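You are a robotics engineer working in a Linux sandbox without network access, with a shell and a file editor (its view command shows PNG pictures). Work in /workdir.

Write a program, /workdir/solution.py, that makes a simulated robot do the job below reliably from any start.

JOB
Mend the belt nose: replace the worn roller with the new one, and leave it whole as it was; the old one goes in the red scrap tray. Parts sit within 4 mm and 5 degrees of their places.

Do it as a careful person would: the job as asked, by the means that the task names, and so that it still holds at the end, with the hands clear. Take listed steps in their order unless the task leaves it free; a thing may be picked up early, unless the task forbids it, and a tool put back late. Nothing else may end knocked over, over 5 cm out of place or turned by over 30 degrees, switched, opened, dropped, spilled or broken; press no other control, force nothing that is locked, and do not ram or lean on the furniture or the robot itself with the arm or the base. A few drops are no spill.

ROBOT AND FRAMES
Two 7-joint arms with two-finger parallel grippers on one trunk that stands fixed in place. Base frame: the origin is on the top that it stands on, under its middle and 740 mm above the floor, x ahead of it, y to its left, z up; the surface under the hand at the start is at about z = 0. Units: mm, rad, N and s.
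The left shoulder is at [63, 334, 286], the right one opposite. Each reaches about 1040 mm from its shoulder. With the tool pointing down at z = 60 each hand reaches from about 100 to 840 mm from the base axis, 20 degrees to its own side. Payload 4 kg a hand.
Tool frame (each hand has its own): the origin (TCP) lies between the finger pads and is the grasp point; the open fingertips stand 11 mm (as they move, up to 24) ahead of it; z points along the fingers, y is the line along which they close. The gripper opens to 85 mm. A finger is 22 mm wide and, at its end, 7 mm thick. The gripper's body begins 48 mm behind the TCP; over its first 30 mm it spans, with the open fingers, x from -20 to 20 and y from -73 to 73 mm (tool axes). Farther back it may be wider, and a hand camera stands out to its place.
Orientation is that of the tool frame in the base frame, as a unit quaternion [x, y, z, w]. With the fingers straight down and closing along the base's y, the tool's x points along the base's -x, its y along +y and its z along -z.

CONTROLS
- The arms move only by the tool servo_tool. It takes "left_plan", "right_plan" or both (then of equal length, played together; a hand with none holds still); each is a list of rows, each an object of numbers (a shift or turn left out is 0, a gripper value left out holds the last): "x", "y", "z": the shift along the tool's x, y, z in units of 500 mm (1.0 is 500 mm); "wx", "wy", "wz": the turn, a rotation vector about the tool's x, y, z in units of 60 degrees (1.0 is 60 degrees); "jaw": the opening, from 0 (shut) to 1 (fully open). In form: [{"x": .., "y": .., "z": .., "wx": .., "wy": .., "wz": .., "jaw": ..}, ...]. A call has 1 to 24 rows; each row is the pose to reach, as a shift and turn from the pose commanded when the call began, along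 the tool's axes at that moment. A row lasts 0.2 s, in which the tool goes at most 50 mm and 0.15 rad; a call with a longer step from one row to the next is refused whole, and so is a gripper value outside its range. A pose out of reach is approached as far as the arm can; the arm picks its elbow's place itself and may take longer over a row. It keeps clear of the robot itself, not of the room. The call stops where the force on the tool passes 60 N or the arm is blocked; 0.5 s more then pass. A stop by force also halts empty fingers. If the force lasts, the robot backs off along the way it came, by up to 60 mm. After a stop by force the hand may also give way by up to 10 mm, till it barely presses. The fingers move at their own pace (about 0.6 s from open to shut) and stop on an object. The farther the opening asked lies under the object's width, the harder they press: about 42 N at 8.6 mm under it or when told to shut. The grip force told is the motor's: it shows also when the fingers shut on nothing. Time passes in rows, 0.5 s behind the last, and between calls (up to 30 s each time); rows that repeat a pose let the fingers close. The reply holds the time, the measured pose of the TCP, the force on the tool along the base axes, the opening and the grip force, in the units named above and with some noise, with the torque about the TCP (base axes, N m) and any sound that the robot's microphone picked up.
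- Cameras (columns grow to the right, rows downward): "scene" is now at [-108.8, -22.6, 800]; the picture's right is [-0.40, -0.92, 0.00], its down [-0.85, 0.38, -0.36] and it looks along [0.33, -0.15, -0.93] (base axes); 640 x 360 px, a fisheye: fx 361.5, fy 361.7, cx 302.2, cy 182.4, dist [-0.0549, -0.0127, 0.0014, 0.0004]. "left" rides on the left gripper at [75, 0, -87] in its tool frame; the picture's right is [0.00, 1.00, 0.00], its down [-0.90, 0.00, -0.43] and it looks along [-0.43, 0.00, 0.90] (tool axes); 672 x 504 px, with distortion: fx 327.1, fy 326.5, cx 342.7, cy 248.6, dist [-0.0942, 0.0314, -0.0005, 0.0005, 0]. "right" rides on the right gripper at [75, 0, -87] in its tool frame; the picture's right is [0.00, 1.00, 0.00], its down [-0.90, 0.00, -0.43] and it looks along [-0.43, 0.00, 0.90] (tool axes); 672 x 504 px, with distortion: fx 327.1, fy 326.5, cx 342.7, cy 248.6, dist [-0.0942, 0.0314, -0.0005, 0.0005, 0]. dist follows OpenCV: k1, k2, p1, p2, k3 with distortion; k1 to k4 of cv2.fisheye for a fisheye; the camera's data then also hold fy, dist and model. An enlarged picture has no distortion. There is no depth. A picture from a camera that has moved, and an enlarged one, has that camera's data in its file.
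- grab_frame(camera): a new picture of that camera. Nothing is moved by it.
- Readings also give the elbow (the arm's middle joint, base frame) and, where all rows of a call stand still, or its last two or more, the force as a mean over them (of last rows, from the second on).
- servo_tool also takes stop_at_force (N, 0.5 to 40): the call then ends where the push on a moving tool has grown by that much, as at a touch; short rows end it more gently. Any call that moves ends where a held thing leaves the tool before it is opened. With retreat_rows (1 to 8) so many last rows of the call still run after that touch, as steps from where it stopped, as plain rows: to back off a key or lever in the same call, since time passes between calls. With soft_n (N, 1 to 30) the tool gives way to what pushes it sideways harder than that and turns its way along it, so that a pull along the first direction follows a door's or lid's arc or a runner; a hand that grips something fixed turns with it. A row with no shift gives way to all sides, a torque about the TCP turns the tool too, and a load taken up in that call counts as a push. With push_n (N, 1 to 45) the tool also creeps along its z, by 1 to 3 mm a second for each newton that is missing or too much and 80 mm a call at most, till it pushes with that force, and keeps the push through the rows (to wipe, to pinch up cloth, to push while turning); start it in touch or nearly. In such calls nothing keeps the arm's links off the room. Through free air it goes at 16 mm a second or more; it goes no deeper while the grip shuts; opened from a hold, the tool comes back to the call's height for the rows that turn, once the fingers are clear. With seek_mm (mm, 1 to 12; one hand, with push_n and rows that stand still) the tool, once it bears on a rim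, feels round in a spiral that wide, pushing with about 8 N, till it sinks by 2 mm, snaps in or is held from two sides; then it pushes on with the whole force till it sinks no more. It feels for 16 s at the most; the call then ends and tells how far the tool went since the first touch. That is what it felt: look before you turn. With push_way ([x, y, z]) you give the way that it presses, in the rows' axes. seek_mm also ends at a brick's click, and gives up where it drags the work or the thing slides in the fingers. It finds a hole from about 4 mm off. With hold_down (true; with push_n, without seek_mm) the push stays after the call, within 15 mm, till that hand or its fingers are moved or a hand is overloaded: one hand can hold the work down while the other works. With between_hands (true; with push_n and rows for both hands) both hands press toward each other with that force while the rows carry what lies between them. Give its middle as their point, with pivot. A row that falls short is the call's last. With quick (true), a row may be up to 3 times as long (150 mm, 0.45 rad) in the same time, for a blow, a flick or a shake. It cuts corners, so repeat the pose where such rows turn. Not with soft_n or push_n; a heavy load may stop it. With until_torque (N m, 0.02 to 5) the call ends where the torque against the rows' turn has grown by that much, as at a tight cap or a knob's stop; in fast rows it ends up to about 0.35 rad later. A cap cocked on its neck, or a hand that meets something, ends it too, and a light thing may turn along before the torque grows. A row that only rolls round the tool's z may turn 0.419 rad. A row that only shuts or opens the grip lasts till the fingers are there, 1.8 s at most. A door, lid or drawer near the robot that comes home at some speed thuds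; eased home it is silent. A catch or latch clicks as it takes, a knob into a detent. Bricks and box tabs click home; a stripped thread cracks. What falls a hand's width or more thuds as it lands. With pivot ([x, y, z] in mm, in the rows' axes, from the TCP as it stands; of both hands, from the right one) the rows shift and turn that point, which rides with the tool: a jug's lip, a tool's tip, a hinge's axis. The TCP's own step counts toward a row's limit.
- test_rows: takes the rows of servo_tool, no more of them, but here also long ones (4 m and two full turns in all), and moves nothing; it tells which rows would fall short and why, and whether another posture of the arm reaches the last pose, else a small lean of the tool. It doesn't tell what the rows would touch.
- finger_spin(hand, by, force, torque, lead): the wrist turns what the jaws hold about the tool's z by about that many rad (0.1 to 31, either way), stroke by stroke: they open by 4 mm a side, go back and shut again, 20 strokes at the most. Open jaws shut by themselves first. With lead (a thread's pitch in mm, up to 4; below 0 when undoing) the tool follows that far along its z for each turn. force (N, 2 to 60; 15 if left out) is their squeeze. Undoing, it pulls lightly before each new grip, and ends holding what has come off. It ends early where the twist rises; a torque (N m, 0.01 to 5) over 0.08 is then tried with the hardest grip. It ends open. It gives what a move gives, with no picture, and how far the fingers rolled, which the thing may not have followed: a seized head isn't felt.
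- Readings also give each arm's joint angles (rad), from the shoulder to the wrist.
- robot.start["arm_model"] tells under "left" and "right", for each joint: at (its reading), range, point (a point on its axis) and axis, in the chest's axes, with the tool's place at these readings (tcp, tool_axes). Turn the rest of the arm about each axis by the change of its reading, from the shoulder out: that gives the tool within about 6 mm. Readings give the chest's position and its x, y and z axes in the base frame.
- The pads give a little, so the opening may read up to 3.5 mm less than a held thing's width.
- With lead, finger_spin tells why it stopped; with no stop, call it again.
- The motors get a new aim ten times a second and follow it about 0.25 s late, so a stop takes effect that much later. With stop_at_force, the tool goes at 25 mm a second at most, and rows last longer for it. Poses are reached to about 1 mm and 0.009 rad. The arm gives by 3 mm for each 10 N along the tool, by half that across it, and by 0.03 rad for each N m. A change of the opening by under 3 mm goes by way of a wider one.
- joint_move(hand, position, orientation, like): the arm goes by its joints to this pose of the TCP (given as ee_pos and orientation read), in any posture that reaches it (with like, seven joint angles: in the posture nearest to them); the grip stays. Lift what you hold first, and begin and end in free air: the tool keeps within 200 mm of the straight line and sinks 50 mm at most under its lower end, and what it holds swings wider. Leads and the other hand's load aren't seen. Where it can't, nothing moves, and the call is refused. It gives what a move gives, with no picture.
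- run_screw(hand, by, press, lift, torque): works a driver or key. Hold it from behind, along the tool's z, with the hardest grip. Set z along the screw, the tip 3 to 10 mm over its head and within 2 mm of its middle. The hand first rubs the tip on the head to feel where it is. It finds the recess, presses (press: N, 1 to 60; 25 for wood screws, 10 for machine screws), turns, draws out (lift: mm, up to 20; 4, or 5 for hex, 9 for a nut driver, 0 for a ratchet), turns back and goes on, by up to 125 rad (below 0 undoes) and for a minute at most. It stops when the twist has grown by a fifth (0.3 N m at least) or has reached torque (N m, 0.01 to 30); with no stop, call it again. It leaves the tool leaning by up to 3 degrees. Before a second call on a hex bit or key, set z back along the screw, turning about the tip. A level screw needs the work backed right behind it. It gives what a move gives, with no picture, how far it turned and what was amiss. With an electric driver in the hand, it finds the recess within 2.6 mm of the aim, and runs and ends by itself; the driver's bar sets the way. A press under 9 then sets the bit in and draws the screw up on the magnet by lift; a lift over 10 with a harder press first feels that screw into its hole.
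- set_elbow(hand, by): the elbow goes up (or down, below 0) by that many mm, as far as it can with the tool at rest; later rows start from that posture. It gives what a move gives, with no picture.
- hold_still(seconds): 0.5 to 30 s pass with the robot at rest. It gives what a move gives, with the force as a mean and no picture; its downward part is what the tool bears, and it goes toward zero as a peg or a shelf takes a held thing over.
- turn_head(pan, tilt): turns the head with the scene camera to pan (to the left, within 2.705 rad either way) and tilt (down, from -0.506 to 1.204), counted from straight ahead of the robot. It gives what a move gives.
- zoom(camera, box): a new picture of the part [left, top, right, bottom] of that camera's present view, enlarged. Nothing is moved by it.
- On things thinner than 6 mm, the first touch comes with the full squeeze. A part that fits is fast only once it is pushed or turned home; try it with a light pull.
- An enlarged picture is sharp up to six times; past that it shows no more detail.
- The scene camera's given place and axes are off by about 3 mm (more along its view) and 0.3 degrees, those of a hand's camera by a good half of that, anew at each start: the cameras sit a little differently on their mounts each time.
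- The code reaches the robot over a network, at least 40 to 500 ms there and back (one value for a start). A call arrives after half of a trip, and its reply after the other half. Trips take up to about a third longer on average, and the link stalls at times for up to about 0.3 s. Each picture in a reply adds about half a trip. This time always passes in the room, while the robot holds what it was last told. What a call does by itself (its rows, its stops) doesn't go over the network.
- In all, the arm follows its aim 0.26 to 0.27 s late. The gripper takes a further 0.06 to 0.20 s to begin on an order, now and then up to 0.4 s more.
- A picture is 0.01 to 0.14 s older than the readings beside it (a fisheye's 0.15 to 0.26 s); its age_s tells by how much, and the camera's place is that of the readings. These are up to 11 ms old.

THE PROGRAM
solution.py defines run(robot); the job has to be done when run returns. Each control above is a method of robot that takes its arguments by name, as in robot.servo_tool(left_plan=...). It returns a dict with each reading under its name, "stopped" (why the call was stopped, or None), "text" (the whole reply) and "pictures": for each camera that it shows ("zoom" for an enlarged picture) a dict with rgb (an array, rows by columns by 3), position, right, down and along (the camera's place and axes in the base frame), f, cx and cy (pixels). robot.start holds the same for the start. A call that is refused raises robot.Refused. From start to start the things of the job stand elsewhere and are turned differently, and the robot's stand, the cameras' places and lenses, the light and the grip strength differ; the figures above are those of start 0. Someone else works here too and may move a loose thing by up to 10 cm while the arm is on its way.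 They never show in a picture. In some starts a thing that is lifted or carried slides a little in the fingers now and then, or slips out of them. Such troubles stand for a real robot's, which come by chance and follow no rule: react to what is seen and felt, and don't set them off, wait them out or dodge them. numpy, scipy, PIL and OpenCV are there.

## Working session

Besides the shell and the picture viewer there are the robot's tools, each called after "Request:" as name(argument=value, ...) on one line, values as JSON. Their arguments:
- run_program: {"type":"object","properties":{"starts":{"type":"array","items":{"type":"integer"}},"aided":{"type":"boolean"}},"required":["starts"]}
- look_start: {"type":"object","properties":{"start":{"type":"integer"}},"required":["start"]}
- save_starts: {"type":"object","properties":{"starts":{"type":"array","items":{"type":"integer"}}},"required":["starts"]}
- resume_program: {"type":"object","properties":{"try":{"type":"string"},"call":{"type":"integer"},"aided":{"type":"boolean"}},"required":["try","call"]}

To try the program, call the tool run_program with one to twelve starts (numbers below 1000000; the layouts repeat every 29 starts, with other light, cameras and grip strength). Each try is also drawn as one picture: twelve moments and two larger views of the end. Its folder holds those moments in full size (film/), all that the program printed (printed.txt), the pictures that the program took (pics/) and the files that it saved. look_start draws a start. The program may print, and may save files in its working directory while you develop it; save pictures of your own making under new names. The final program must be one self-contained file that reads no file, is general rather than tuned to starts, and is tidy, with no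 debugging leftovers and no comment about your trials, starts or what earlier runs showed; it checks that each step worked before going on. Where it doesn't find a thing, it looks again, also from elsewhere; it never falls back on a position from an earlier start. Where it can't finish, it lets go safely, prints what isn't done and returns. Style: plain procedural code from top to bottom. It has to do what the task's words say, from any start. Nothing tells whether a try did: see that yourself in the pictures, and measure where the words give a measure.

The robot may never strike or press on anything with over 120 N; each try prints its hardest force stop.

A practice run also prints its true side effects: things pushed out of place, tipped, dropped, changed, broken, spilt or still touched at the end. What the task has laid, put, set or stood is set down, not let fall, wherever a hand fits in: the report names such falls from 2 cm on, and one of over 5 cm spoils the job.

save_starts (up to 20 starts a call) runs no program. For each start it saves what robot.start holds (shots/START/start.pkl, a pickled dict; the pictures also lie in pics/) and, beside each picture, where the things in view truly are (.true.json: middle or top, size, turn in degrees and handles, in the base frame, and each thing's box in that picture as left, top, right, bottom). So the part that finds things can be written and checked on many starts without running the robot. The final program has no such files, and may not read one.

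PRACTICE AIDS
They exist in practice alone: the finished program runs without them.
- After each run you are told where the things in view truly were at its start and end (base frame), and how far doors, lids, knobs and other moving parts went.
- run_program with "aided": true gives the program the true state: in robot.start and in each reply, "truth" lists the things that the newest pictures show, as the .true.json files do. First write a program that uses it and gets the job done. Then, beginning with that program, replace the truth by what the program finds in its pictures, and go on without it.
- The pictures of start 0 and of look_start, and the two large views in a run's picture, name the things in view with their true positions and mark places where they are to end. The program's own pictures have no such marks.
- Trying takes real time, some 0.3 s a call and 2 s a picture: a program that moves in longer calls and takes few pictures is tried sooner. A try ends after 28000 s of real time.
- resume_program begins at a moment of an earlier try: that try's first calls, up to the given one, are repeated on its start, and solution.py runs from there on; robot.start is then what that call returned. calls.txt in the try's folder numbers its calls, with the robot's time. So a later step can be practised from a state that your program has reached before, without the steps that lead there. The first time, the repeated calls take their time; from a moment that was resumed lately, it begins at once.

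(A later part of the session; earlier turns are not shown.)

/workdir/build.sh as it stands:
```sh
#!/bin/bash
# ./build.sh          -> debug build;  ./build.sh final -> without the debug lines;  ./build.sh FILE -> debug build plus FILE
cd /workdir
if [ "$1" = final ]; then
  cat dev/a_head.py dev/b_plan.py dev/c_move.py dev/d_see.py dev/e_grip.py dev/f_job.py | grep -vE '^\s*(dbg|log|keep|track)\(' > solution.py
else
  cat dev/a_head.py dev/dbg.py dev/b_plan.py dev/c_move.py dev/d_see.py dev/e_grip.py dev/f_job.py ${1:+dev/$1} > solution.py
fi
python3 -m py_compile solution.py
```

```bash
cd /workdir && cat dev/c_move.py dev/e_grip.py
```

```text
# ---------------------------------------------------------------- moving

def note(reply):
    job.reading = {**job.reading, **reply}
    track(reply)
    job.sounds += [line for line in reply["text"].splitlines() if line.startswith("heard")]
    return reply


def heard(sound):
    return any(sound in line for line in job.sounds)


def tool(hand=None):
    hand = hand or job.hand
    pose = shift(*job.reading[hand + "_ee_pos"])
    pose[:3, :3] = Rotation.from_quat(job.reading[hand + "_orientation"]).as_matrix()
    return pose


def at(pose, within):
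    return (np.array(gap(tool(), pose)) < (within, 0.15)).all()


def opening():
    return job.reading[job.hand + "_gripper_width"]


def holding():
    return abs(opening() - job.kind.width) < 4


def plan(origin, poses, jaw=None):
    """Poses as the rows that the robot takes."""
    rows, spin = [], np.zeros(3)
    for local in np.linalg.inv(origin) @ np.array(poses):
        short = Rotation.from_matrix(local[:3, :3]).as_rotvec()
        long = short * (1 - 2 * np.pi / max(np.linalg.norm(short), 1e-9))
        spin = min(short, long, key=lambda way: np.linalg.norm(way - spin))
        values = np.append(local[:3, 3] / 500, spin / np.radians(60)).tolist()
        rows.append(dict(zip(("x", "y", "z", "wx", "wy", "wz"), values)) | ({"jaw": jaw / 85} if jaw else {}))
    return {job.hand + "_plan": rows}


def in_reach(way):
    """Ask the robot whether its arm can follow these poses; the first that it can't is avoided from then on."""
    poses = way[::-int(np.ceil(len(way) / 24))][::-1]
    short = re.search(r"fall short: row (\d+)", job.robot.test_rows(**plan(tool(), poses))["text"])
    if short:
        dbg("SHORT", job.robot.test_rows(**plan(tool(), poses))["text"])
        job.balks.append(poses[int(short[1]) - 1])
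    return not short


def play(way, jaw=None, **options):
    """Run through the poses and come to rest. True if the robot stopped early or fell behind."""
    origin, way, stopped = tool(), list(way) + [way[-1]] * 2, False
    while way and not stopped:
        poses, way = way[:24], way[24:]
        reply = note(job.robot.servo_tool(**plan(origin, poses, jaw), **options))
        origin = poses[-1]
        stopped = bool(reply["stopped"]) or not at(origin, 12)
        log(origin, options)
    if stopped:
        note(job.robot.hold_still(seconds=0.5))
    if job.held and not holding():
        raise Lost
    return stopped


def move(goal, step=20.0, **options):
    return play(straight(tool(), goal, step, step / 200), **options)


def feel_to(goal, force, step=4.0):
    """Creep to a pose. True if something was touched on the way."""
    return move(goal, step, stop_at_force=force)


def set_jaw(width):
    note(job.robot.servo_tool(**{job.hand + "_plan": [{"jaw": width / 85}]}))
    log(tool(), {"jaw": width})


def travel(goal, jaw=None):
    """Go to a pose by a clear way, setting the fingers' opening on the way."""
    for _ in range(4):
        cost, way = route(goal, moving_balls(jaw or 0))
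        if cost > 40:
            break
        if in_reach(way):
            if not play(way, jaw):
                return
            job.balks.append(tool())
            feel_to(shift(z=40) @ tool(), 10)
    raise Blocked("there is no clear way for the hand")


# ---------------------------------------------------------------- choosing grips and spots

def family(width, gape, grips, extra=0.0, final=False):
    """Grips (the tool's pose in the part's frame) on one width, and what each is worth avoiding.

    Only a final grip may take a part to its goal; the others serve to get it out of a corner.
    """
    poses, costs = (np.array(column) for column in zip(*grips))
    return SimpleNamespace(width=width, gape=gape, grips=poses, extra=costs + extra, final=final,
                           balls=np.vstack([hand_balls(gape), hand_balls(width)[hand_balls(width)[:, 2] > 10]]))


def drum_grips(places):
    return [(shift(x) @ FINGERS_DOWN @ turn(y=lean) @ shift(z=-depth), (lean / 0.6) ** 2 + (depth / 12) ** 2 + abs(x) / 5)
            for lean in np.radians(np.arange(-36, 37, 4)) for depth in (3, 7, 11, 15, 18) for x in places]


def tab_grips(yaw, width, depths):
    """Grips on a clip's tab, with the fingertips just clear of its cap."""
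    return [(turn(z=yaw + flip) @ shift(depth * np.sin(lean), 0, TAB[2] + 2 + 11 * abs(np.sin(lean)))
             @ FINGERS_DOWN @ turn(y=lean) @ shift(z=-fingertip(width)), abs(lean) + (5 - depth) / 8)
            for lean in np.radians(np.arange(-88, 89, 4)) for depth in depths for flip in (0, np.pi)]


def body_grips(middle, width):
    """Grips from all sides on a clip's whole width along the y of a frame in its middle."""
    return [(middle @ flip @ turn(y=lean) @ shift(z=depth - fingertip(width)), (5 - depth) / 5)
            for lean in np.radians(np.arange(0, 360, 6)) for depth in (-3, 1, 5) for flip in (np.eye(4), HALF_TURN)]


def holds(name):
    """The families of grips on a part, the usual one first."""
    if name in ROLLERS:
        return [family(2 * RADIUS, 54, drum_grips((0, -20, 20)), final=True),
                family(2 * RADIUS, 45, drum_grips((0, -20, 20)), 2, final=True),
                family(2 * RADIUS, 45, drum_grips((-70, -45, 45, 70)))]
    return [family(2 * TAB[1], 36, tab_grips(0, 2 * TAB[1], [5]), final=True),
            family(2 * TAB[1], 23, tab_grips(0, 2 * TAB[1], [5]), 2, final=True),
            family(2 * TAB[0], 42, tab_grips(np.pi / 2, 2 * TAB[0], (5, 0, -5))),
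            family(2 * CAP[0], 61, body_grips(placed(0, 0, CAP[3] / 2, np.pi / 2), 2 * CAP[0]), 1),
            family(2 * CAP[1], 33, body_grips(shift(z=CAP[3] / 2), 2 * CAP[1]), 1),
            family(TAB[3], 46, body_grips(shift(z=TAB[3] / 2) @ turn(x=np.pi / 2), TAB[3]), 2)]


def likenesses(name):
    """Turns that leave a part looking the same, and what each is worth avoiding."""
    if name in CLIPS:
        return [np.eye(4), HALF_TURN], [0, 3]
    return zip(*[(flip @ turn(x=roll), (roll / 0.5) ** 2)
                 for roll in np.radians(np.arange(-24, 25, 4)) for flip in (np.eye(4), HALF_TURN)])


def rests(name):
    """The ways to set a part down on the table, and what each is worth avoiding."""
    if name in ROLLERS:
        return [(shift(z=RADIUS), 0)]
    return [(shift(), 0), (ON_ITS_SIDE, 9), (ON_ITS_SIDE @ HALF_TURN, 9)]


def reaches(name, pose, grips, balls):
    """For each grip and likeness: the part's pose, the cost of holding it there, the wrist's roll."""
    turns, extra = (np.array(column) for column in likenesses(name))
    tools = (pose @ turns @ np.array(grips)[:, None]).reshape(-1, 4, 4)
    cost, roll = strain_at_grip(tools, balls, name), posture(tools)[3][2]
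    return pose @ turns, cost.reshape(len(grips), -1) + extra, roll.reshape(len(grips), -1)


def in_the_open(tools, balls):
    """The cost of these poses of the tool over a bare table."""
    lowest = (tools[:, 2, :3] @ balls[:, :3].T + tools[:, 2, 3:] - balls[:, 3]).min(axis=1)
    return over(2 - lowest, 1) + (np.arccos(np.clip(-tools[:, 2, 2], -1, 1)) / 0.8) ** 4


def plan_grip(name, goal):
    """The best hold on a part, for taking it straight to its goal or else for setting it down somewhere better."""
    options = []
    for kind in holds(name):
        poses, here, roll = reaches(name, job.places[name], kind.grips, kind.balls)
        here = here + kind.extra[:, None] + (roll / 6) ** 2
        onward = {False: 6 + np.min([in_the_open(rest @ kind.grips, kind.balls) + extra
                                     for rest, extra in rests(name)], axis=0)[:, None]}
        if kind.final:
            _, there, end_roll = reaches(name, goal, kind.grips, kind.balls)
            onward[True] = (there[:, None] + ((roll[:, :, None] - end_roll[:, None]) / 2.5) ** 2).min(axis=2)
        for direct, cost in onward.items():
            grip, likeness = np.unravel_index(np.argmin(here + cost), here.shape)
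            options.append(SimpleNamespace(cost=(here + cost).min(), direct=direct, kind=kind,
                                           pose=poses[likeness], grip=kind.grips[grip]))
    best = min(options, key=lambda option: option.cost)
    dbg('grip', name, 'direct' if best.direct else 'DETOUR', best.kind.width, best.kind.gape, 'at', best.grip[:3, 3], 'dir', (best.grip[:3, 2] * 10).round(), 'lean', np.degrees(np.arccos(-(best.pose @ best.grip)[2, 2])).round(), 'all', np.array([o.cost for o in options]).clip(0, 99), best.cost.round(2))
    if best.cost > 70:
        raise GiveUp(f"the hand can't get at the {name}")
    return best


def plan_release(goal):
    """The goal of the held part, turned the way that suits the grip."""
    poses, cost, roll = reaches(job.held, goal, [job.grip], job.kind.balls)
    return poses[np.argmin(cost + ((roll - posture(tool()[None])[3][2]) / 2.5) ** 2)]


def next_grip(rest, goal):
    """The grip that will take the held part on from a rest: to its goal, or onto its foot if it lies on its side."""
    if rest[2, 2] > 0.9:
        kind = holds(job.held)[0]
        onward = reaches(job.held, goal, kind.grips, kind.balls)[1].min(axis=1)
    else:
        kind = holds(job.held)[2]
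        onward = in_the_open(kind.grips, kind.balls)
    return kind.grips[np.argmin(kind.extra + onward + in_the_open(rest @ kind.grips, kind.balls))], kind.balls


def bare_spots(taken):
    """Level poses for the held part on the bare table, away from the spots taken, and their costs.

    A good spot is near and roomy, and lies ahead of the arm on its own side of the trunk.
    """
    here, yaws = part()[:2, 3], np.radians(np.arange(0, 360, 20))
    grid = np.stack(np.meshgrid(*(at + np.arange(-600, 601, 10) for at in here), [0]), axis=-1)[:, :, 0]
    bare = sample(job.survey, "bare", project(job.survey, grid)) > 0.5
    room = np.min([distance_to(solid, grid + 10 * UP) for solid in solids() + [(t, 0, 40) for t in taken]], axis=0)
    tight = over(65 - room, 12) + 100 * (cv2.distanceTransform(np.uint8(bare), cv2.DIST_L2, 3) < 4)
    along = np.linspace(-BODY, BODY, 7) / 10 if job.held in ROLLERS else [0]
    cost = np.array([np.max([np.roll(tight, (-round(k * np.sin(yaw)), -round(k * np.cos(yaw))), (0, 1)) for k in along], axis=0)
                     for yaw in yaws]) + np.linalg.norm(grid[..., :2] - here, axis=-1) / 100
    cost += over(job.shoulder[0] - grid[..., 0], 60) + over(60 - grid[..., 1] * np.sign(job.shoulder[1]), 30)
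    grid, cost = grid[14:-14:2, 14:-14:2], cost[:, 14:-14:2, 14:-14:2]
    best = np.unravel_index(np.argsort(cost, axis=None)[:12000], cost.shape)
    return np.array([placed(*grid[row, column], yaws[k]) for k, row, column in zip(*best)]), cost[best]


def parking(goal, taken):
    """A pose in which to set the held part down, so that it can be taken on from there to its goal."""
    spots, away = bare_spots(taken)
    options = [(50, None)]
    for rest, extra in rests(job.held):
        if extra + in_the_open((rest @ job.grip)[None], job.kind.balls)[0] > min(total for total, _ in options):
            continue
        poses, (grip, balls) = spots @ rest, next_grip(rest, goal)
        twist = posture(poses @ job.grip)[3][2] - posture(tool()[None])[3][2]
        cost = extra + away + (twist / 1.5) ** 2
        likely = np.argsort(cost + stretch(poses @ job.grip) + 2 * stretch(poses @ grip))[:3000]
        poses, cost = poses[likely], cost[likely]
        cost += strain_at_grip(poses @ job.grip, job.kind.balls) + 2 * strain_at_grip(poses @ grip, balls)
        for _ in range(4):
            if cost.min() >= min(total for total, _ in options):
                break
            pose = poses[np.argmin(cost)]
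            options.append((cost.min() + route(shift(z=45) @ pose @ job.grip, moving_balls(), 0)[0], pose))
            dbg("park", pose[:3, 3], np.degrees(yaw_of(pose)).round(), cost.min().round(2), options[-1][0].round(2))
            cost[np.linalg.norm(poses[:, :3, 3] - pose[:3, 3], axis=1) < 80] = np.inf
    spot = min(options, key=lambda option: option[0])[1]
    if spot is None:
        raise GiveUp(f"there is no room to set the {job.held} down")
    return spot
```

```bash
cd /workdir && cat dev/d_see.py
```

```text
# ---------------------------------------------------------------- pictures

def ramp(values, low, high):
    return np.clip((values - low) / (high - low), 0, 1)


def develop(camera, picture):
    """A picture with its camera's pose, freed of its colour cast and split into layers."""
    rgb = picture["rgb"].astype(np.float32) + 1
    if "dist" in picture:
        lit = rgb[(rgb.min(axis=2) > 30) & (rgb.max(axis=2) < 250)]
        tints = lit / lit.mean(axis=1, keepdims=True)
        job.cast[camera] = np.median(tints[np.ptp(tints, axis=1) < 0.25], axis=0)
    red, green, blue = cv2.split(rgb / job.cast[camera])
    light = (red + green + blue) / 3 + 10
    hue, vivid = (green - blue) / np.maximum(red - blue, 1), (red - blue) / (red + 20)
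    table = np.median(light[(light < np.percentile(light, 85) / 2 + 20) & (np.abs(vivid) < 0.2)])
    layers = {"light": light / 100,
              "bare": ramp(light / table, 1.75, 1.35) * ramp(np.abs(vivid), 0.3, 0.2),
              "white": ramp(light / table, 1.5, 1.9) * ramp(np.abs(vivid), 0.2, 0.12),
              "warm": (red - green) / 50 * ramp(hue, 0.06, 0.13),
              "yellow": (np.minimum(green, red) - blue) / 15,
              "red": ramp(vivid, 0.3, 0.5) * ramp(hue, 0.2, 0.12),
              "orange": ramp(vivid, 0.15, 0.35) * ramp(hue, 0.12, 0.2) * ramp(hue, 0.62, 0.5),
              "hollow": ramp(vivid, 0.08, 0.2) * ramp(light / table, 0.7, 0.5),
              "tan": ramp(vivid, 0.08, 0.16) * ramp(hue, 0.5, 0.6) * ramp(light / table, 0.7, 1.0)}
    pose = shift(*picture["position"])
    pose[:3, :3] = np.column_stack([picture[axis] for axis in ("right", "down", "along")])
    return SimpleNamespace(camera=camera, pose=pose, lens=picture, layers=layers, table=table, robot=robot_balls())


def eye(view):
    """The camera's pose, set right by what is known of how it sits on its mount."""
    return view.pose @ job.mounts[view.camera]


def pixels(view, points):
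    """Where points, given in the camera's frame, fall in its picture."""
    lens = view.lens
    flat = points[..., :2] / np.maximum(points[..., 2:], 1)
    radius = np.linalg.norm(flat, axis=-1, keepdims=True) + 1e-9
    if lens.get("model") == "fisheye":
        angle = np.arctan(radius)
        flat = flat * angle / radius * np.polyval([*lens["dist"][::-1], 1], angle ** 2)
    elif "dist" in lens:
        k1, k2, p1, p2, k3 = lens["dist"]
        square = np.minimum(radius, 1.5) ** 2
        flat = flat * (np.polyval([k3, k2, k1, 1], square) + 2 * flat @ [[p2], [p1]]) + square * [p2, p1]
    return flat * [lens["f"], lens.get("fy", lens["f"])] + [lens["cx"], lens["cy"]]


def project(view, points):
    return pixels(view, apply(np.linalg.inv(eye(view)), points))


def look(camera):
    """A new picture of a camera's whole view."""
    job.views[camera] = develop(camera, note(job.robot.grab_frame(camera=camera))["pictures"][camera])
    return job.views[camera]


def close_up(camera, points):
    """An enlarged picture of the place of these points, or None if the camera doesn't face it."""
    view = SimpleNamespace(**vars(job.views[camera]))
    if camera != "scene":
        view.pose = tool(camera) @ job.seats[camera]
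    spots, size = project(view, points), np.array(view.layers["light"].shape[::-1])
    half = max(np.ptp(spots, axis=0).max() / 2 * 1.3 + 8, 54)
    middle = (spots.min(axis=0) + spots.max(axis=0)) / 2
    low, high = np.maximum(middle - half, 0), np.minimum(middle + half, size)
    if (high - low < half).any():
        return None
    box = [int(side) for side in (*low, *high)]
    return develop(camera, note(job.robot.zoom(camera=camera, box=box))["pictures"]["zoom"])


def sample(view, layer, places):
    return cv2.remap(view.layers[layer], places.astype(np.float32), None, cv2.INTER_LINEAR,
                     borderMode=cv2.BORDER_REPLICATE)


def blotted(view, names):
    """A copy of a picture in which these things, as far as they are known, are painted over."""
    layers = {key: layer.copy() for key, layer in view.layers.items()}
    for name in set(names) & set(job.places):
        hull = cv2.convexHull(np.int32(project(view, apply(job.places[name], SHAPES[name].corners)).round()))
        for key, layer in layers.items():
            cv2.fillConvexPoly(layer, hull, {"light": float(view.table) / 100, "bare": 0.5}.get(key, 0))
    return SimpleNamespace(**{**vars(view), "layers": layers})


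def scan(view, score, centre, reach, least, period):
    """The few poses on the table that score best, and not under the least.

    The score is made from patch(layer, z, x0, x1, y0, y1): a layer's mean over a level
    rectangle in the frame of the thing sought.
    """
    def patch(layer, z, x0, x1, y0, y1):
        if (layer, z) not in level:
            level[layer, z] = sample(view, layer, project(view, grid + z * UP))
        if (layer, z) not in turned:
            turned[layer, z] = cv2.warpAffine(level[layer, z], spin, grid.shape[:2], borderMode=cv2.BORDER_REPLICATE)
        means = cv2.blur(turned[layer, z], [2 * int(side / cell / 2) + 1 for side in (x1 - x0, y1 - y0)])
        return np.roll(means, (-round((y0 + y1) / cell / 2), -round((x0 + x1) / cell / 2)), (0, 1))

    cell = 4.0
    middle = int((reach + 170) / cell)
    steps = cell * np.arange(-middle, middle + 1)
    offsets = np.stack([*np.meshgrid(steps, steps), np.zeros((len(steps),) * 2)], axis=-1)
    grid, beyond = offsets + [*centre, 0], np.linalg.norm(offsets, axis=-1) > reach
    level, peaks = {}, []
    for yaw in np.arange(0, period, np.radians(4)):
        turned, spin = {}, cv2.getRotationMatrix2D((middle, middle), np.degrees(yaw), 1)
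        scores = np.where(beyond, -np.inf, score(patch))
        for peak in np.argwhere((scores > least) & (scores == cv2.dilate(scores, np.ones((15, 15))))):
            peaks.append((scores[tuple(peak)], placed(*centre, 0, yaw) @ shift(*offsets[tuple(peak)])))
    poses = []
    for value, pose in sorted(peaks, key=lambda peak: -peak[0]):
        if len(poses) < 3 and all(np.linalg.norm(pose[:3, 3] - other[:3, 3]) > 50 for other in poses):
            poses.append(pose)
            dbg("peak", view.camera, pose[:2, 3], np.degrees(yaw_of(pose)).round(), round(float(value), 2))
    return poses


# ---------------------------------------------------------------- what things look like from above

def contrast(pairs):
    """How much lighter the first of each pair is, on the whole and at the least."""
    steps = np.array([(inside - outside) / (inside + outside) for inside, outside in pairs])
    return steps.mean(axis=0) + steps.min(axis=0)


def like_nose(patch):
    clips = [patch("orange", 72, x - 9, x + 9, -18, 18) for x in (-POST_X, POST_X)]
    return clips[0] * clips[1] * patch("tan", AXLE_Z, -90, 90, -12, 12)


def like_tray(patch):
    (x, y), z = TRAY, TRAY_RIM
    return 2 * patch("red", z, -x, x, -y, y) - patch("red", z, -x - 12, x + 12, -y - 12, y + 12) \
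        - patch("bare", z, -x, x, -y, y)


def like_new_roller(patch):
    z = (RADIUS + CRADLE_Z) / 2
    thirds = {x: patch("light", z, x - 39, x + 39, -12, 12) for x in (-78, 0, 78)}
    pairs = [(inside, patch("light", z, x - 39, x + 39, y, y)) for x, inside in thirds.items() for y in (-24, 24)]
    pairs += [(patch("light", z, x - 6, x + 6, -12, 12), patch("light", z, 1.2 * x - 9, 1.2 * x + 9, -15, 15))
              for x in (-108, 108)]
    return contrast(pairs) - patch("tan", z, -BODY, BODY, -12, 12)


def like_worn_roller(patch):
    z = (RADIUS + AXLE_Z) / 2
    return patch("tan", z, -BODY, BODY, -16, 16) - np.maximum(*(patch("tan", z, -BODY, BODY, y, y) for y in (-28, 28)))


def like_clip(patch):
    return 2 * patch("orange", CAP[3], -24, 24, -10, 10) - patch("orange", CAP[3], -36, 36, -24, 24) - 0.4


def like_cradle(patch):
    (x, y), z = CRADLE, 6
    rims = [patch("bare", z, -x, x, s * (y + 6), s * (y + 6)) + patch("bare", z, s * (x + 6), s * (x + 6), -y, y)
            - patch("bare", z, -x, x, s * (y - 6), s * (y - 6)) - patch("bare", z, s * (x - 6), s * (x - 6), -y, y)
            for s in (-1, 1)]
    return sum(rims) / 4 - patch("bare", z, -x, x, -y, y) / 2


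def like_leaflet(patch):
    width, depth, height = LEAFLET
    foot = depth * (1 - 20 / height)
    pairs = [(patch("light", 20, x - 70, x + 70, foot, foot), patch("light", 0, x - 70, x + 70, depth + 4, depth + 20))
             for x in (-140, 0, 140)]
    pairs += [(patch("light", 20, x - 9, x + 9, foot, foot), patch("light", 20, 1.12 * x - 9, 1.12 * x + 9, foot, foot))
              for x in (12 - width, width - 12)]
    printed = patch("orange", 80, -width, width, depth * 0.7 - 30, depth * 0.7 + 30)
    return contrast(pairs) * ramp(printed, 0, 0.01)


# ---------------------------------------------------------------- fitting outlines

def block(x, y, foot, top, rounding=0.0):
    corners = np.array(list(product((rounding - x, x - rounding), (rounding - y, y - rounding),
                                    (foot + rounding, top - rounding))))
    ways = np.array([way for way in product((-1, 0, 1), repeat=3) if any(way)])
    return (corners[:, None] + rounding * ways / np.linalg.norm(ways, axis=1)[:, None]).reshape(-1, 3)


def ring(x, radius):
    angles = np.radians(np.arange(0, 360, 7.5))
    return np.column_stack([np.full(len(angles), x), radius * np.cos(angles), radius * np.sin(angles)])


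def shape_of(parts, edges=None, needed=None, colour=None, core=None, creases=()):
    """A shape is made of convex parts and of loops along which its surface bends sharply.

    Its edges show in one layer of a picture, and they have to bear out its x, y and z by
    the shares needed; the points of its core are filled in another layer.
    """
    return SimpleNamespace(parts=parts, edges=edges, needed=needed, colour=colour, core=core,
                           creases=list(creases), corners=np.vstack(parts),
                           faces=[np.unique(ConvexHull(part).equations.round(4), axis=0) for part in parts])


DRUM = np.vstack([ring(x * (BODY - 1.5), RADIUS - 0.2) for x in np.linspace(-1, 1, 9)]
                 + [ring(x * BODY, RADIUS - 1.5) for x in (-1, 1)])
DRUM_CORE = np.array([(x, y, 0) for x in np.linspace(6 - BODY, BODY - 6, 30) for y in (-9, 9)])
SHAPES = {
    "nose": shape_of([block(*NOSE, 0, 20)]),
    "cradle": shape_of([block(*CRADLE, 0, 6)]),
    "leaflet": shape_of([np.vstack([block(*LEAFLET[:2], 0, 1), block(LEAFLET[0], 1, 0, LEAFLET[2])])]),
    "tray": shape_of([block(*TRAY, TRAY_FLOOR, TRAY_RIM, 4)], "red", (0.2, 0.35, 0), "red",
                     np.array([(x, y, TRAY_RIM - 8) for x in np.linspace(-150, 150, 20) for y in (-38, 38)])),
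    WORN: shape_of([DRUM], "yellow", (0, 0.5, 0), "tan", DRUM_CORE),
    NEW: shape_of([DRUM] + [np.vstack([ring(x * TIP, BEARING), ring(x * (TIP - 8), BEARING)]) for x in (-1, 1)],
                  "light", (0.5, 0.65, 0.5), "white", DRUM_CORE,
                  [ring(x * at, radius) for x in (-1, 1)
                   for at, radius in ((BODY - 0.6, RADIUS - 0.6), (TIP - 8, BEARING), (TIP, BEARING))]),
    **dict.fromkeys(CLIPS, shape_of([np.vstack([block(*CAP[:3], 4), block(*CAP, 1)]), block(*TAB[:2], 10, TAB[3], 3)],
                                    "warm", (0.5, 0.6, 0.6),
                                    "orange", np.vstack([block(19, 5, 5, 10), block(10, 2, 18, 28)])))}


def in_sight(view, rays):
    """Which points (in the camera's frame) lie in the picture and not behind the robot."""
    spots, balls = pixels(view, rays), carried(np.linalg.inv(eye(view)), view.robot)
    nearest = np.clip(rays @ balls[:, :3].T / (rays ** 2).sum(axis=1)[:, None], 0, 1)[..., None] * rays[:, None]
    return ((spots > 6).all(axis=1) & (spots < np.array(view.layers["light"].shape[::-1]) - 6).all(axis=1)
            & (np.linalg.norm(nearest - balls[:, :3], axis=-1) > balls[:, 3]).all(axis=1))


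def outline(view, shape, pose):
    """Points on a shape's edges in a picture, with their pixels and outward directions.

    The pose is in the camera's frame. What the shape itself or the robot hides is left out.
    """
    def flat(points):
        seen = apply(pose, points)
        return np.float32(seen[:, :2] / seen[:, 2:] * view.lens["f"])

    loops = [part[apply(pose, part)[:, 2] > 25] for part in shape.parts + shape.creases]
    points, ahead = np.zeros((2, 0, 3))
    for loop in (loop[cv2.convexHull(flat(loop), returnPoints=False)[:, 0]] for loop in loops if len(loop) > 3):
        loop = np.vstack([loop, loop[:1]])
        run = np.append(0, np.cumsum(np.linalg.norm(np.diff(flat(loop), axis=0), axis=1)))
        marks = np.arange(0, run[-1] - 1, min(6, run[-1] / 50))
        points, ahead = (np.vstack([old, np.column_stack([np.interp(marks + lead, run, axis) for axis in loop.T])])
                         for old, lead in ((points, 0), (ahead, 1)))
    rays = apply(pose, points)
    spots = pixels(view, rays)
    outward = (pixels(view, apply(pose, ahead)) - spots) @ [[0, -1], [1, 0]]
    shown = in_sight(view, rays)
    for faces in shape.faces:
        rate = (np.linalg.inv(pose)[:3, 3] - points) @ faces[:, :3].T + 1e-9
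        crossing = -(points @ faces[:, :3].T + faces[:, 3] + 0.4) / rate
        shown &= np.where(rate < 0, crossing, 0).max(axis=1, initial=0) > np.where(rate > 0, crossing, 1).min(axis=1)
    return points[shown], spots[shown], (outward / np.linalg.norm(outward, axis=1)[:, None])[shown]


def edges_across(view, layer, spots, outward, offsets):
    """For each outline point, how well an edge stands out (0 to 1) at each offset in pixels."""
    values = sample(view, layer, spots[:, None] + outward[:, None] * offsets[:, None])
    drop = -gaussian_filter1d(values, 2, axis=1, order=1) * 2
    if layer == "light":
        drop, faint = np.maximum(drop, -drop), 0.02
    else:
        drop, faint = np.maximum(drop, 0), 0.05
    return drop / (faint + maximum_filter1d(drop, 13, axis=1))


def moved(values):
    """A pose from three shifts (mm) and three turns (degrees)."""
    return shift(*values[:3]) @ turn(*np.radians(values[3:]))


def nudged(pose, values):
    """A pose shifted and turned along its own heading, level with the table."""
    level = placed(*pose[:3, 3], yaw_of(pose))
    return level @ moved(values) @ np.linalg.inv(level) @ pose


def measure(views, shape, guess, spread):
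    """The pose that lays a shape's outline best on the edges in the pictures.

    It is sought within three spreads (three shifts and three turns) of the guess. With it
    comes, for each of the six, the share of the outline that bears it out.
    """
    loose = np.diag(spread)[np.flatnonzero(spread)]
    best, offsets = np.zeros(len(loose)), np.arange(-120, 120.1, 0.5)
    for reach in (3.0, 1.0, 0.3):
        edges, slopes = np.zeros((0, len(offsets))), np.zeros((0, 6))
        for view in views:
            seen, pose = np.linalg.inv(eye(view)), nudged(guess, best @ loose)
            points, spots, outward = outline(view, shape, seen @ pose)
            if len(points):
                edges = np.vstack([edges, edges_across(view, shape.edges, spots, outward, offsets)])
                slopes = np.vstack([slopes, np.column_stack(
                    [((project(view, apply(nudged(pose, nudge), points)) - spots) * outward).sum(axis=1) * 100
                     for nudge in np.eye(6) / 100])])
        if len(edges) < 12:
            return guess, np.zeros(6)

        def met(table, steps):
            places = np.clip((slopes @ loose.T @ steps - offsets[0]) * 2, 0, len(offsets) - 1.001)
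            whole, rows = places.astype(int), np.arange(len(table))[:, None]
            return table[rows, whole] + (places - whole) * (table[rows, whole + 1] - table[rows, whole])

        def misfit(steps):
            return ((best[:, None] + steps) ** 2).sum(axis=0) - met(table, steps).sum(axis=0)

        table = edges + gaussian_filter1d(edges, 0.4 * reach * np.linalg.norm(slopes @ loose.T, axis=1).mean(), axis=1)
        step = differential_evolution(misfit, [(-reach, reach)] * len(loose), popsize=25, maxiter=60, tol=1e-3, seed=0,
                                      polish=False, x0=0 * best, vectorized=True, updating="deferred").x
        for axis in np.eye(len(loose)):
            trials = (step * (1 - axis))[:, None] + np.outer(axis, np.append(np.linspace(-reach, reach, 121), step @ axis))
            step = trials[:, np.argmin(misfit(trials))]
        best = best + step
    found = met(maximum_filter1d(edges, 7, axis=1), step[:, None]) > 0.55
    return nudged(guess, best @ loose), (found * np.abs(slopes)).sum(axis=0) / (np.abs(slopes).sum(axis=0) + 5)


def filled(views, shape, pose):
    """The share of a shape's visible core that has its colour."""
    values = []
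    for view in views:
        rays = apply(np.linalg.inv(eye(view)) @ pose, shape.core)
        values += list(sample(view, shape.colour, pixels(view, rays)[None])[0, in_sight(view, rays)])
    return np.sum(np.array(values) > 0.2) / (len(values) + 1)


def recognise(views, name, guesses, spread):
    """A thing's exact pose near one of the guesses, or None if the pictures don't show it there."""
    def best(starts, spread):
        return max((measure(views, shape, start, spread) for start in starts),
                   key=lambda fit: fit[1][:3].sum() + filled(views, shape, fit[0]))

    views, shape = [view for view in views if view], SHAPES[name]
    pose, support = best(guesses, spread)
    if name == NEW and spread[0]:
        # The drum's end and the bearing's two faces are easily taken for one another.
        pose, support = best([pose @ shift(x) for x in (0, -8, 8, -16, 16)], np.multiply(spread, (0.25, 1, 0.6, 1, 0.6, 1)))
    fill = filled(views, shape, pose)
    keep("fit " + name, views, name=name, guess=guesses[0], guesses=guesses, spread=spread, pose=pose, support=support, fill=fill)
    return pose if (support[:3] >= np.sign(spread[:3]) * shape.needed).all() and fill > 0.6 else None


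def covered(poses, origin, points):
    """For a clip in each pose: which of the rays from an origin through these points meet it."""
    start = np.einsum("ni,nij->nj", origin - poses[:, :3, 3], poses[:, :3, :3])[:, None]
    way, met = (points - origin) @ poses[:, :3, :3] + 1e-9, False
    for x, y, foot, top in (CAP, TAB):
        ends = (np.array([(-x, -y, foot), (x, y, top)])[:, None, None] - start) / way
        met = met | (ends.min(axis=0).max(axis=-1) < ends.max(axis=0).min(axis=-1))
    return met


def tumbles(views, guess):
    """The few poses of a clip, lying any way near a guess, that best cover its colour in the pictures."""
    def score(poses):
        poses = poses @ shift(z=-CAP[3])
        lowest = (poses[:, 2, :3] @ SHAPES[CLIPS[0]].corners.T).min(axis=1) + poses[:, 2, 3]
        unsteady = np.linalg.norm(np.abs(poses[:, None, 2, :3] + UP) - UP - STEADY, axis=2).min(axis=1)
        return (sum(covered(poses, origin, points) @ votes for origin, points, votes in rays)
                - np.minimum(np.abs(lowest), 8) / 200 - np.minimum(unsteady, 0.25) / 5)

    rough, random, sights, rays = apply(guess, CAP[3] * UP), np.random.default_rng(0), [], []
    for view in views:
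        count, _, sizes, middles = cv2.connectedComponentsWithStats(np.uint8(view.layers["orange"] > 0.5))
        if count > 1 and sizes[1:, 4].max() > 500:
            sights.append((view, middles[1 + np.argmax(sizes[1:, 4])]))
    if not sights:
        return [guess]
    middles = [least_squares(lambda point: np.concatenate(
        [(point - rough) * [0.1, 0.1, hold]] + [project(view, point) - spot for view, spot in sights]), rough).x
        for hold in (20, 0.1)]
    for view, _ in sights:
        points = middles[1] + np.array(list(product(np.arange(-42, 43, 2.4), repeat=2))) @ eye(view)[:3, :2].T
        orange, hollow, bare = (sample(view, layer, project(view, points)[None])[0] for layer in ("orange", "hollow", "bare"))
        votes = orange + (1 - orange) * (0.3 * hollow - (1 - hollow) * (0.3 + 0.7 * bare))
        votes *= in_sight(view, apply(np.linalg.inv(eye(view)), points))
        rays.append((eye(view)[:3, 3], points, votes / 250))
    poses = np.array([shift(*middle) @ turn(z=yaw) @ turn(y=pitch) @ turn(x=roll)
                      for middle in middles for yaw in np.radians(np.arange(0, 360, 15))
                      for pitch in np.radians([0, -30, 30, -65, 65]) for roll in np.radians([0, 50, 101, 140, 180])])
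    for count, size in ((24, 5), (16, 4), (12, 3), (8, 2), (6, 1.5), (6, 1)):
        kept = []
        for pose in poses[np.argsort(-score(poses))]:
            if len(kept) < count and all(np.abs(pose[:3, 2] - other[:3, 2]).max() > size / 20 for other in kept):
                kept.append(pose)
        poses = np.array(kept + [pose @ moved(random.normal(size=6) * size * [0.5, 0.5, 0.5, 1.5, 1.5, 1.5])
                                 for pose in kept for _ in range(25)])
    dbg("tumbles", middles, len(rays), score(np.array(kept)) * 100, np.degrees(np.arccos(np.array(kept)[:, 2, 2].clip(-1, 1))))
    return [pose @ shift(z=-CAP[3]) for pose in kept[:4]]


def settled(pose):
    """The nearest pose in which a clip stands or lies squarely."""
    rest = max((shift(), ON_ITS_SIDE, ON_ITS_SIDE @ HALF_TURN), key=lambda rest: rest[2, :3] @ pose[2, :3])
    rest = turn(z=yaw_of(pose) - yaw_of(rest)) @ rest
    x, y, z = apply(pose, CAP[3] * UP) - apply(rest, CAP[3] * UP)
    return shift(x, y, max(z, 0)) @ rest


def calibrate(sightings):
    """Place the nose, and the cameras on their mounts, so that all sightings of the seated clips agree."""
    def unpack(values):
        return (first @ moved([*values[:2] * 10, 0, 0, 0, values[2] * 3]),
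                {"scene": moved(values[3:9] * [3, 3, 5, 0.3, 0.3, 0.3]),
                 job.hand: moved(values[9:] * [1.7, 1.7, 2.8, 0.17, 0.17, 0.17])})

    def misfit(values):
        nose, mounts = unpack(values)
        return np.concatenate([values] + [
            (pixels(view, apply(np.linalg.inv(view.pose @ mounts[view.camera]) @ nose @ POSTS[name], corners))
             - pixels(view, apply(seen, corners))).ravel() / 3 for view, name, seen in sightings])

    first, corners = job.places["nose"], SHAPES[CLIPS[0]].corners[::17]
    job.places["nose"], mounts = unpack(least_squares(misfit, np.zeros(15), loss="soft_l1").x)
    job.mounts.update(mounts)
    dbg("cal", job.places["nose"][:2, 3], np.degrees(yaw_of(job.places["nose"])).round(2), *[six(m) for m in mounts.values()])
```

```bash
cd /workdir && cat dev/f_job.py
```

```text
# ---------------------------------------------------------------- finding things

# For each thing: how it looks from above, the least score, the height of its frame and what could be taken for it.
SIGNS = {"nose": (like_nose, 0.42, 0, ()),
         "leaflet": (like_leaflet, 0.42, 0, ()),
         "tray": (like_tray, 0.42, 0, ()),
         "cradle": (like_cradle, 0.55, 0, ("nose", "tray", "leaflet", NEW)),
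         WORN: (like_worn_roller, 0.35, RADIUS + 6, ("leaflet",)),
         NEW: (like_new_roller, 0.22, RADIUS + 6, ("leaflet",)),
         CLIPS[0]: (like_clip, 0.35, 0, ("leaflet", CLIPS[1])),
         CLIPS[1]: (like_clip, 0.35, 0, ("leaflet", CLIPS[0]))}
HEIGHTS = {"tray": [0], **dict.fromkeys(ROLLERS, (RADIUS, 24, CRADLE_Z, AXLE_Z)), **dict.fromkeys(CLIPS, (0, CLIP_Z))}

# How far a thing may be from where it is thought to be, in mm and degrees.
AT_REST = {"tray": (8, 5, 0, 0, 0, 2), **dict.fromkeys(ROLLERS, (5, 3, 1, 0, 0.2, 1.5)),
           **dict.fromkeys(CLIPS, (3, 3, 2, 0, 0, 4))}
ASKEW = {"tray": (12, 9, 0, 0, 0, 4), **dict.fromkeys(ROLLERS, (8, 5, 8, 0, 4, 3)),
         **dict.fromkeys(CLIPS, (2, 2, 2, 5, 4, 4))}
IN_SEAT = 0, 1.5, 4, 0, 1.5, 0.5


def spot(view, name, around=(200, 0), reach=700):
    """The rough poses that a thing may have in a picture, the likeliest first."""
    like, least, height, decoys = SIGNS[name]
    dbg("spot", name)
    poses = scan(blotted(view, decoys), like, around, reach, least, np.pi * (2 if name == "leaflet" else 1))
    return [pose @ shift(z=height) for pose in poses]


def pictures(name, poses):
    """New pictures, from the head and from the hand, of a thing that has one of these poses."""
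    corners = np.vstack([apply(pose, SHAPES[name].corners) for pose in poses])
    views = [close_up("scene", corners), close_up(job.hand, corners) if name in CLIPS else look(job.hand)]
    views = [view for view in views if view]
    for view in views:
        if job.held not in (None, name):
            view.robot = np.vstack([view.robot, carried(tool(), moving_balls())])
    return views


def identify(name, guesses):
    """A thing's exact pose near the guesses, however it lies, or None."""
    views = pictures(name, guesses)
    if name in CLIPS:
        views = [blotted(view, SIGNS[name][3]) for view in views]
        guesses = tumbles(views, guesses[0])
    pose = recognise(views, name, [settled(guess) for guess in guesses] if name in CLIPS else guesses, AT_REST[name])
    return recognise(views, name, guesses, ASKEW[name]) if pose is None else pose


def lookouts(point, distance):
    """Clear poses, well turned apart, in which the hand's camera faces a point."""
    poses = np.array([placed(*point, yaw) @ turn(y=lean) @ FINGERS_DOWN @ shift(z=-distance)
                      for yaw in np.radians(np.arange(0, 360, 15)) for lean in (0, -0.25, 0.25, -0.5, 0.5)])
    roll = posture(poses)[3][2]
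    cost = strain(poses, moving_balls()) + 5 * (1 + poses[:, 2, 2]) + (roll / 4) ** 2
    chosen = []
    for k in np.argsort(cost):
        if cost[k] < 4 and all(abs(roll[k] - roll[other]) > 1.4 for other in chosen):
            chosen.append(k)
    return poses[sorted(chosen, key=lambda k: roll[k])]


def views_round(point):
    """Pairs of pictures of the table round a point, with the arm in a new place for each."""
    for pose in [*lookouts([*point, 0], 240), *lookouts(job.places["nose"][:3, 3], 300), job.home]:
        with suppress(Blocked):
            travel(pose)
            yield [look(job.hand), look("scene")]


def at_heights(view, pose, heights):
    """A pose found in a picture, slid along its line of sight to each of these heights."""
    ray = eye(view)[:3, 3] - pose[:3, 3]
    return [shift(*ray * (height - pose[2, 3]) / ray[2]) @ pose for height in heights]


def find(name, last, first=()):
    """Look for a thing, in given pictures first and then round its last pose and elsewhere, and note its place."""
    job.places.pop(name, None)
    for views in chain([first], views_round(last[:2, 3])):
        for view in views:
            for rough in spot(view, name, *(() if view.camera == "scene" else (tool()[:2, 3], 300))):
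                pose = identify(name, at_heights(view, rough, HEIGHTS[name]))
                if pose is not None:
                    job.places[name] = min(pose, pose @ HALF_TURN, key=lambda way: gap(way, last)[1])
                    return
    raise GiveUp(f"the {name} can't be found")


def check_place(name):
    """See whether a thing is still where it was, and find it if it isn't. True if it was."""
    last = job.places[name]
    guesses, spread = [last], ASKEW[name]
    if name in ROLLERS and np.linalg.norm(last[:3, 3] - seat()[:3, 3]) < 5:
        spread = IN_SEAT
    elif name in ROLLERS and abs(last[2, 0]) < 0.02:
        guesses, spread = [last, *at_heights(job.survey, last, (RADIUS, CRADLE_Z))], AT_REST[name]
    elif name not in ROLLERS and gap(settled(last), last)[1] < 0.1:
        guesses, spread = [settled(last)], AT_REST[name]
    pose = recognise(pictures(name, guesses), name, guesses, spread)
    if pose is None:
        find(name, last)
    else:
        job.places[name] = pose
    return pose is not None


def find_nose():
    """Find the nose with the head's camera, its x pointing away from the arm that will work on it."""
    for pan in (0.0, -0.6, 0.6):
        note(job.robot.turn_head(pan=pan, tilt=1.2))
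        job.survey = look("scene")
        for nose in spot(job.survey, "nose"):
            job.places["nose"] = nose
            choose_arm()
            if np.dot(nose[:2, 0], nose[:2, 3] - job.shoulder[:2]) < 0:
                job.places["nose"] = nose @ HALF_TURN
            return
    raise GiveUp("the belt nose can't be found")


def sight_clip(camera, name, sightings):
    """Add a sighting of a seated clip and bring the nose and the cameras in line with it."""
    view = close_up(camera, apply(post(name), SHAPES[name].corners))
    pose = recognise([view], name, [post(name)], (5, 5, 2, 0, 0, 2))
    if pose is not None:
        sightings.append((view, name, np.linalg.inv(eye(view)) @ pose))
        calibrate(sightings)
    job.places.update({WORN: seat(), **{clip: post(clip) for clip in CLIPS}})


def survey():
    """Find all the things; then gauge the nose from close by, with the hand turned several ways."""
    find_nose()
    sightings = []
    for name in CLIPS:
        sight_clip("scene", name, sightings)
    for leaflet in spot(job.survey, "leaflet")[:1]:
        job.places["leaflet"] = leaflet
    for name in ("tray", NEW):
        find(name, seat(), [job.survey])
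    under = placed(*job.places[NEW][:2, 3], 0, yaw_of(job.places[NEW]))
    job.places["cradle"] = [*spot(job.survey, "cradle", under[:2, 3], 250), under][0]
    rough = job.places["nose"]
    for name in reversed(CLIPS):
        for pose in lookouts(post(name)[:3, 3] + 17 * UP, 75):
            travel(pose, holds(name)[0].gape)
            sight_clip(job.hand, name, sightings)
        if not any(view.camera == job.hand and seen == name for view, seen, _ in sightings):
            raise GiveUp(f"the {name} isn't on its post")
    for name in {"leaflet", "tray", "cradle", NEW} & set(job.places):
        job.places[name] = job.places["nose"] @ np.linalg.inv(rough) @ job.places[name]


# ---------------------------------------------------------------- handling parts

def post(name):
    return job.places["nose"] @ POSTS[name]


def seat():
    return job.places["nose"] @ shift(z=AXLE_Z)


def part():
    """The pose of the held part."""
    return tool() @ np.linalg.inv(job.grip)


def try_grip(name, hold):
    """Close the fingers on a part and lift it out. True if it came along."""
    job.kind, target = hold.kind, hold.pose @ hold.grip
    if not at(target @ DRAWN_BACK, 5) or abs(opening() - job.kind.gape) > 3:
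        travel(target @ DRAWN_BACK, job.kind.gape)
    if not feel_to(target, 5):
        move(target)
    if at(target, 6):
        set_jaw(0)
        if holding():
            job.held, job.grip = name, np.linalg.inv(hold.pose) @ tool()
            rise = 20 if name in CLIPS and hold.pose[2, 3] > CLIP_Z - 5 else 45
            if not feel_to(shift(z=rise) @ tool(), 25, 6) or tool()[2, 3] > target[2, 3] + 15:
                return True
            feel_to(target, 6)
    release()
    return False


def fetch(name, goal):
    """Pick a part up, after a last look from close by. True if this grip can take it to its goal."""
    job.balks = []
    for _ in range(8):
        hold = plan_grip(name, goal)
        with suppress(Blocked):
            travel(hold.pose @ hold.grip @ DRAWN_BACK, hold.kind.gape)
            if not check_place(name) and gap(job.places[name], hold.pose)[0] > 4:
                continue
            hold = plan_grip(name, goal)
            if try_grip(name, hold):
                job.balks = []
                return hold.direct
        job.balks.append(hold.pose @ hold.grip)
    raise GiveUp(f"the {name} can't be picked up")


def release():
    job.held = None
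    set_jaw(job.kind.gape)
    move(tool() @ DRAWN_BACK)


def bring(goal, above):
    """Carry the held part over its goal and see how it lies in the fingers. Returns the goal as it will lie."""
    goal = plan_release(goal)
    travel(shift(z=above) @ goal @ job.grip)
    across = np.abs((turn(z=-yaw_of(part())) @ tool())[:3, 1])
    spread = np.array((5, 0.5, 3, 0, 3.5, 0.3) if job.held in ROLLERS else (*3 - 2.5 * across, *0.3 + 4.7 * across))
    views = pictures(job.held, [part()])
    for scale in (1, 2.5):
        pose = recognise(views, job.held, [part()], scale * spread)
        if pose is not None:
            job.grip = np.linalg.inv(pose) @ tool()
            break
    return goal


def lower(goal, start, force, step=4.0):
    """Let the held part straight down on its goal till it bears. Returns how far above it stays."""
    feel_to(shift(z=start) @ goal @ job.grip, 6, 8)
    feel_to(shift(z=-7) @ goal @ job.grip, force, step)
    dbg("lowered", six(np.linalg.inv(goal) @ part()), job.sounds)
    return part()[2, 3] - goal[2, 3]


def transfer(name, goal, put=None):
    """Take a part and put it at its goal, or just set it aside.

    If the grip doesn't suit the goal, the part is set down somewhere better first;
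    if it is lost on the way or doesn't end at its goal, it is picked up again.
    """
    taken = []
    for _ in range(8):
        try:
            with suppress(Blocked):
                if fetch(name, goal()) and put and put(name):
                    return
            if job.held:
                set_aside(name, goal(), taken)
                if not put:
                    return
        except Lost:
            dbg("LOST", name)
            last = part()
            release()
            find(name, last)
    raise GiveUp(f"the {name} can't be put in its place")


def leave(name, goal):
    """Let go of a part. Returns where it then lies, in the frame of its goal."""
    job.places[name] = goal
    release()
    check_place(name)
    return np.linalg.inv(goal) @ job.places[name]


def set_aside(name, goal, taken):
    """Set the held part down on the table, in a spot that it hasn't had before."""
    for _ in range(3):
        taken.append(parking(goal, taken))
        with suppress(Blocked):
            place = bring(taken[-1], 45)
            if lower(place, 12, 3, 3) < 8:
                break
            move(shift(z=30) @ tool())
    else:
        raise GiveUp(f"there is no room to set the {name} down")
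    leave(name, place)


def tray_bed():
    return job.places["tray"] @ shift(z=TRAY_FLOOR + RADIUS)


def scrap_roller(name):
    for _ in range(4):
        bring(tray_bed(), 55)
        if not check_place("tray"):
            continue
        if lower(plan_release(tray_bed()), 35, 6) < 6:
            leave(name, tray_bed())
            check_place("tray")
            ends = apply(np.linalg.inv(tray_bed()) @ job.places[name], [(-BODY, 0, 0), (BODY, 0, 0)])
            return (np.abs(ends) < (TRAY[0] - 10, TRAY[1] - 12, 12)).all()
        move(shift(z=30) @ tool())
    return False


def seat_roller(name):
    """If an end catches on a post, it is pushed up in the fingers: aim farther from that post."""
    nudge, slope = 0.0, None
    for _ in range(5):
        goal = bring(seat(), 55)
        if slope is not None:
            nudge -= 2.0 * np.sign((part()[2, 0] - slope) * np.dot(part()[:2, 0], seat()[:2, 0]))
        goal, slope = shift(*nudge * seat()[:3, 0]) @ goal, 0.0
        if lower(goal, 40, 10, 3) < 3:
            return (np.abs(leave(name, seat())[:3, 3]) < 5).all()
        move(shift(z=30) @ tool())
    return False


def snap_clip(name):
    for _ in range(3):
        goal = bring(post(name), 25)
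        job.sounds.clear()
        height = lower(goal, 13, 16, 2)
        if not heard("snap"):
            play([tool()], push_n=22, seek_mm=4, push_way=(-UP @ tool()[:3, :3]).tolist())
            height = part()[2, 3] - goal[2, 3]
        if heard("snap") or height < 1.5:
            offset = leave(name, post(name))[:3, 3]
            return np.linalg.norm(offset) < (5 if heard("snap") else 2)
        move(shift(z=20) @ tool())
    return False


def let_go():
    """Set down what is held, where it came from if the way there is clear."""
    with suppress(GiveUp, Lost, job.robot.Refused):
        bring(job.places[job.held], 45)
    with suppress(Lost, job.robot.Refused):
        feel_to(shift(z=-tool()[2, 3]) @ tool(), 6)
    release()


# ---------------------------------------------------------------- the job

def begin(robot):
    job.robot, job.reading, job.sounds = robot, robot.start, []
    job.hand = job.held = None
    job.places, job.cast, job.balks = {}, {}, []
    read_build()
    job.mounts = {camera: np.eye(4) for camera in robot.start["pictures"]}
    job.views = {camera: develop(camera, picture) for camera, picture in robot.start["pictures"].items()}
    job.seats = {hand: np.linalg.inv(tool(hand)) @ job.views[hand].pose for hand in job.shoulders}
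    track(robot.start)


def run(robot):
    begin(robot)
    to_do = ["take the clips off", "put the worn roller in the tray", "fit the new roller", "put the clips back on"]
    try:
        survey()
        for name in CLIPS:
            transfer(name, partial(post, name))
        to_do.pop(0)
        transfer(WORN, tray_bed, scrap_roller)
        to_do.pop(0)
        transfer(NEW, seat, seat_roller)
        to_do.pop(0)
        for name in reversed(CLIPS):
            transfer(name, partial(post, name), snap_clip)
        to_do.pop(0)
    except (GiveUp, robot.Refused) as reason:
        print(f"Stopped: {reason}. Not done: {'; '.join(to_do)}.")
        if job.held:
            let_go()
    if job.hand:
        with suppress(GiveUp, robot.Refused):
            travel(job.home)
    if not to_do:
        print("The belt nose is mended and the worn roller is in the scrap tray.")
```

```bash
cd /workdir && ./build.sh && cat lg.sh sum.sh ev.sh dev/t_drop.py && ls runs | tail -20
```

```text
#!/bin/bash
sed -e "s/'stop_at_force'/sf/" -e 's/  */ /g' -e 's/\[ /[/g' -e 's/\. / /g' -e 's/\.\]/]/g' runs/$1*/log.txt | sed -n "${2:-1},${3:-9999}p" | cut -c1-${4:-200}
#!/bin/bash
# sum.sh RUN: the unusual lines of each log
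for d in runs/$1*; do echo "== $d $(tail -1 $d/printed.txt | cut -c1-70)"; python3 - $d <<'PY'
import sys,re
L=open(sys.argv[1]+'/log.txt').read().split('\n')
gr=[];lo=[]
for l in L:
    l=re.sub(r'\s+',' ',l).replace('[ ','[')
    if '# grip' in l: gr.append(l.split()[-1]); continue
    if '# lowered' in l: lo.append(re.findall(r'[-\d.]+',l)[2]); continue
    m=re.search(r'ERR \[([^\]]*)\]',l)
    if m:
        e=[abs(float(x)) for x in m.group(1).split()]
        f=float(re.search(r'fill ([\d.]+)',l).group(1))
        lim=(9 if 'tray' in l else 7 if 'worn' in l else 4.2)
        if max(e)>lim or f<.7: print('  ',l[:150])
    elif 'LOST' in l or 'stopped in' in l or 'push_n' in l or 'thud' in l: print('  ',l[:190])
    elif '# route' in l and float(l.split()[2])>4: print('  ',l[:150])
print('   grips',' '.join(gr[1::2]),'| lowered',' '.join(lo))
PY
done
#!/bin/bash
# ev.sh RUN: planning-level events from the first trouble on
./lg.sh $1 1 999 400 | sed -n '/DROP\|LOST/,$p' | grep -vE '# route [0-2]\.|# spot|# peak' | sed -e 's/ all \[[^]]*\]//' -e 's/array//g' -e 's/ERR \[[^]]*\]//' -e 's/ F \[[^]]*\] w / w/' | grep -E '#|TOUCH|stopped|\[(keep|worn|new|scra|leaf)|e=[1-9][0-9]' | sed -n "${2:-1},${3:-999}p" | cut -c1-${4:-165}


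_bring = bring
RNG = np.random.default_rng()
DBG.drops = {}
ODDS = {WORN: 0.25, NEW: 0.25, CLIPS[0]: 0.3, CLIPS[1]: 0.3}


def bring(goal, above):
    if sum(DBG.drops.values()) < 3 and not DBG.drops.get(job.held) and RNG.uniform() < ODDS[job.held]:
        DBG.drops[job.held] = 1
        way = route(shift(z=above) @ plan_release(goal) @ job.grip, moving_balls())[1]
        k = int((len(way) - 2) * RNG.uniform(0, 1) ** 1.3)
        if k:
            play(way[:k])
        dbg('DROP', job.held, k, len(way), part()[:3, 3])
        play(way[k:k + 3], jaw=job.kind.width + 6)
        raise Lost
    return _bring(goal, above)
015_start127
016_start117
016_start120
016_start126
017_start145
017_start146
017_start147
017_start148
017_start149
017_start150
017_start151
017_start155
017_start156
017_start157
017_start158
017_start159
018_start145
018_start156
019_start145
019_start156
```

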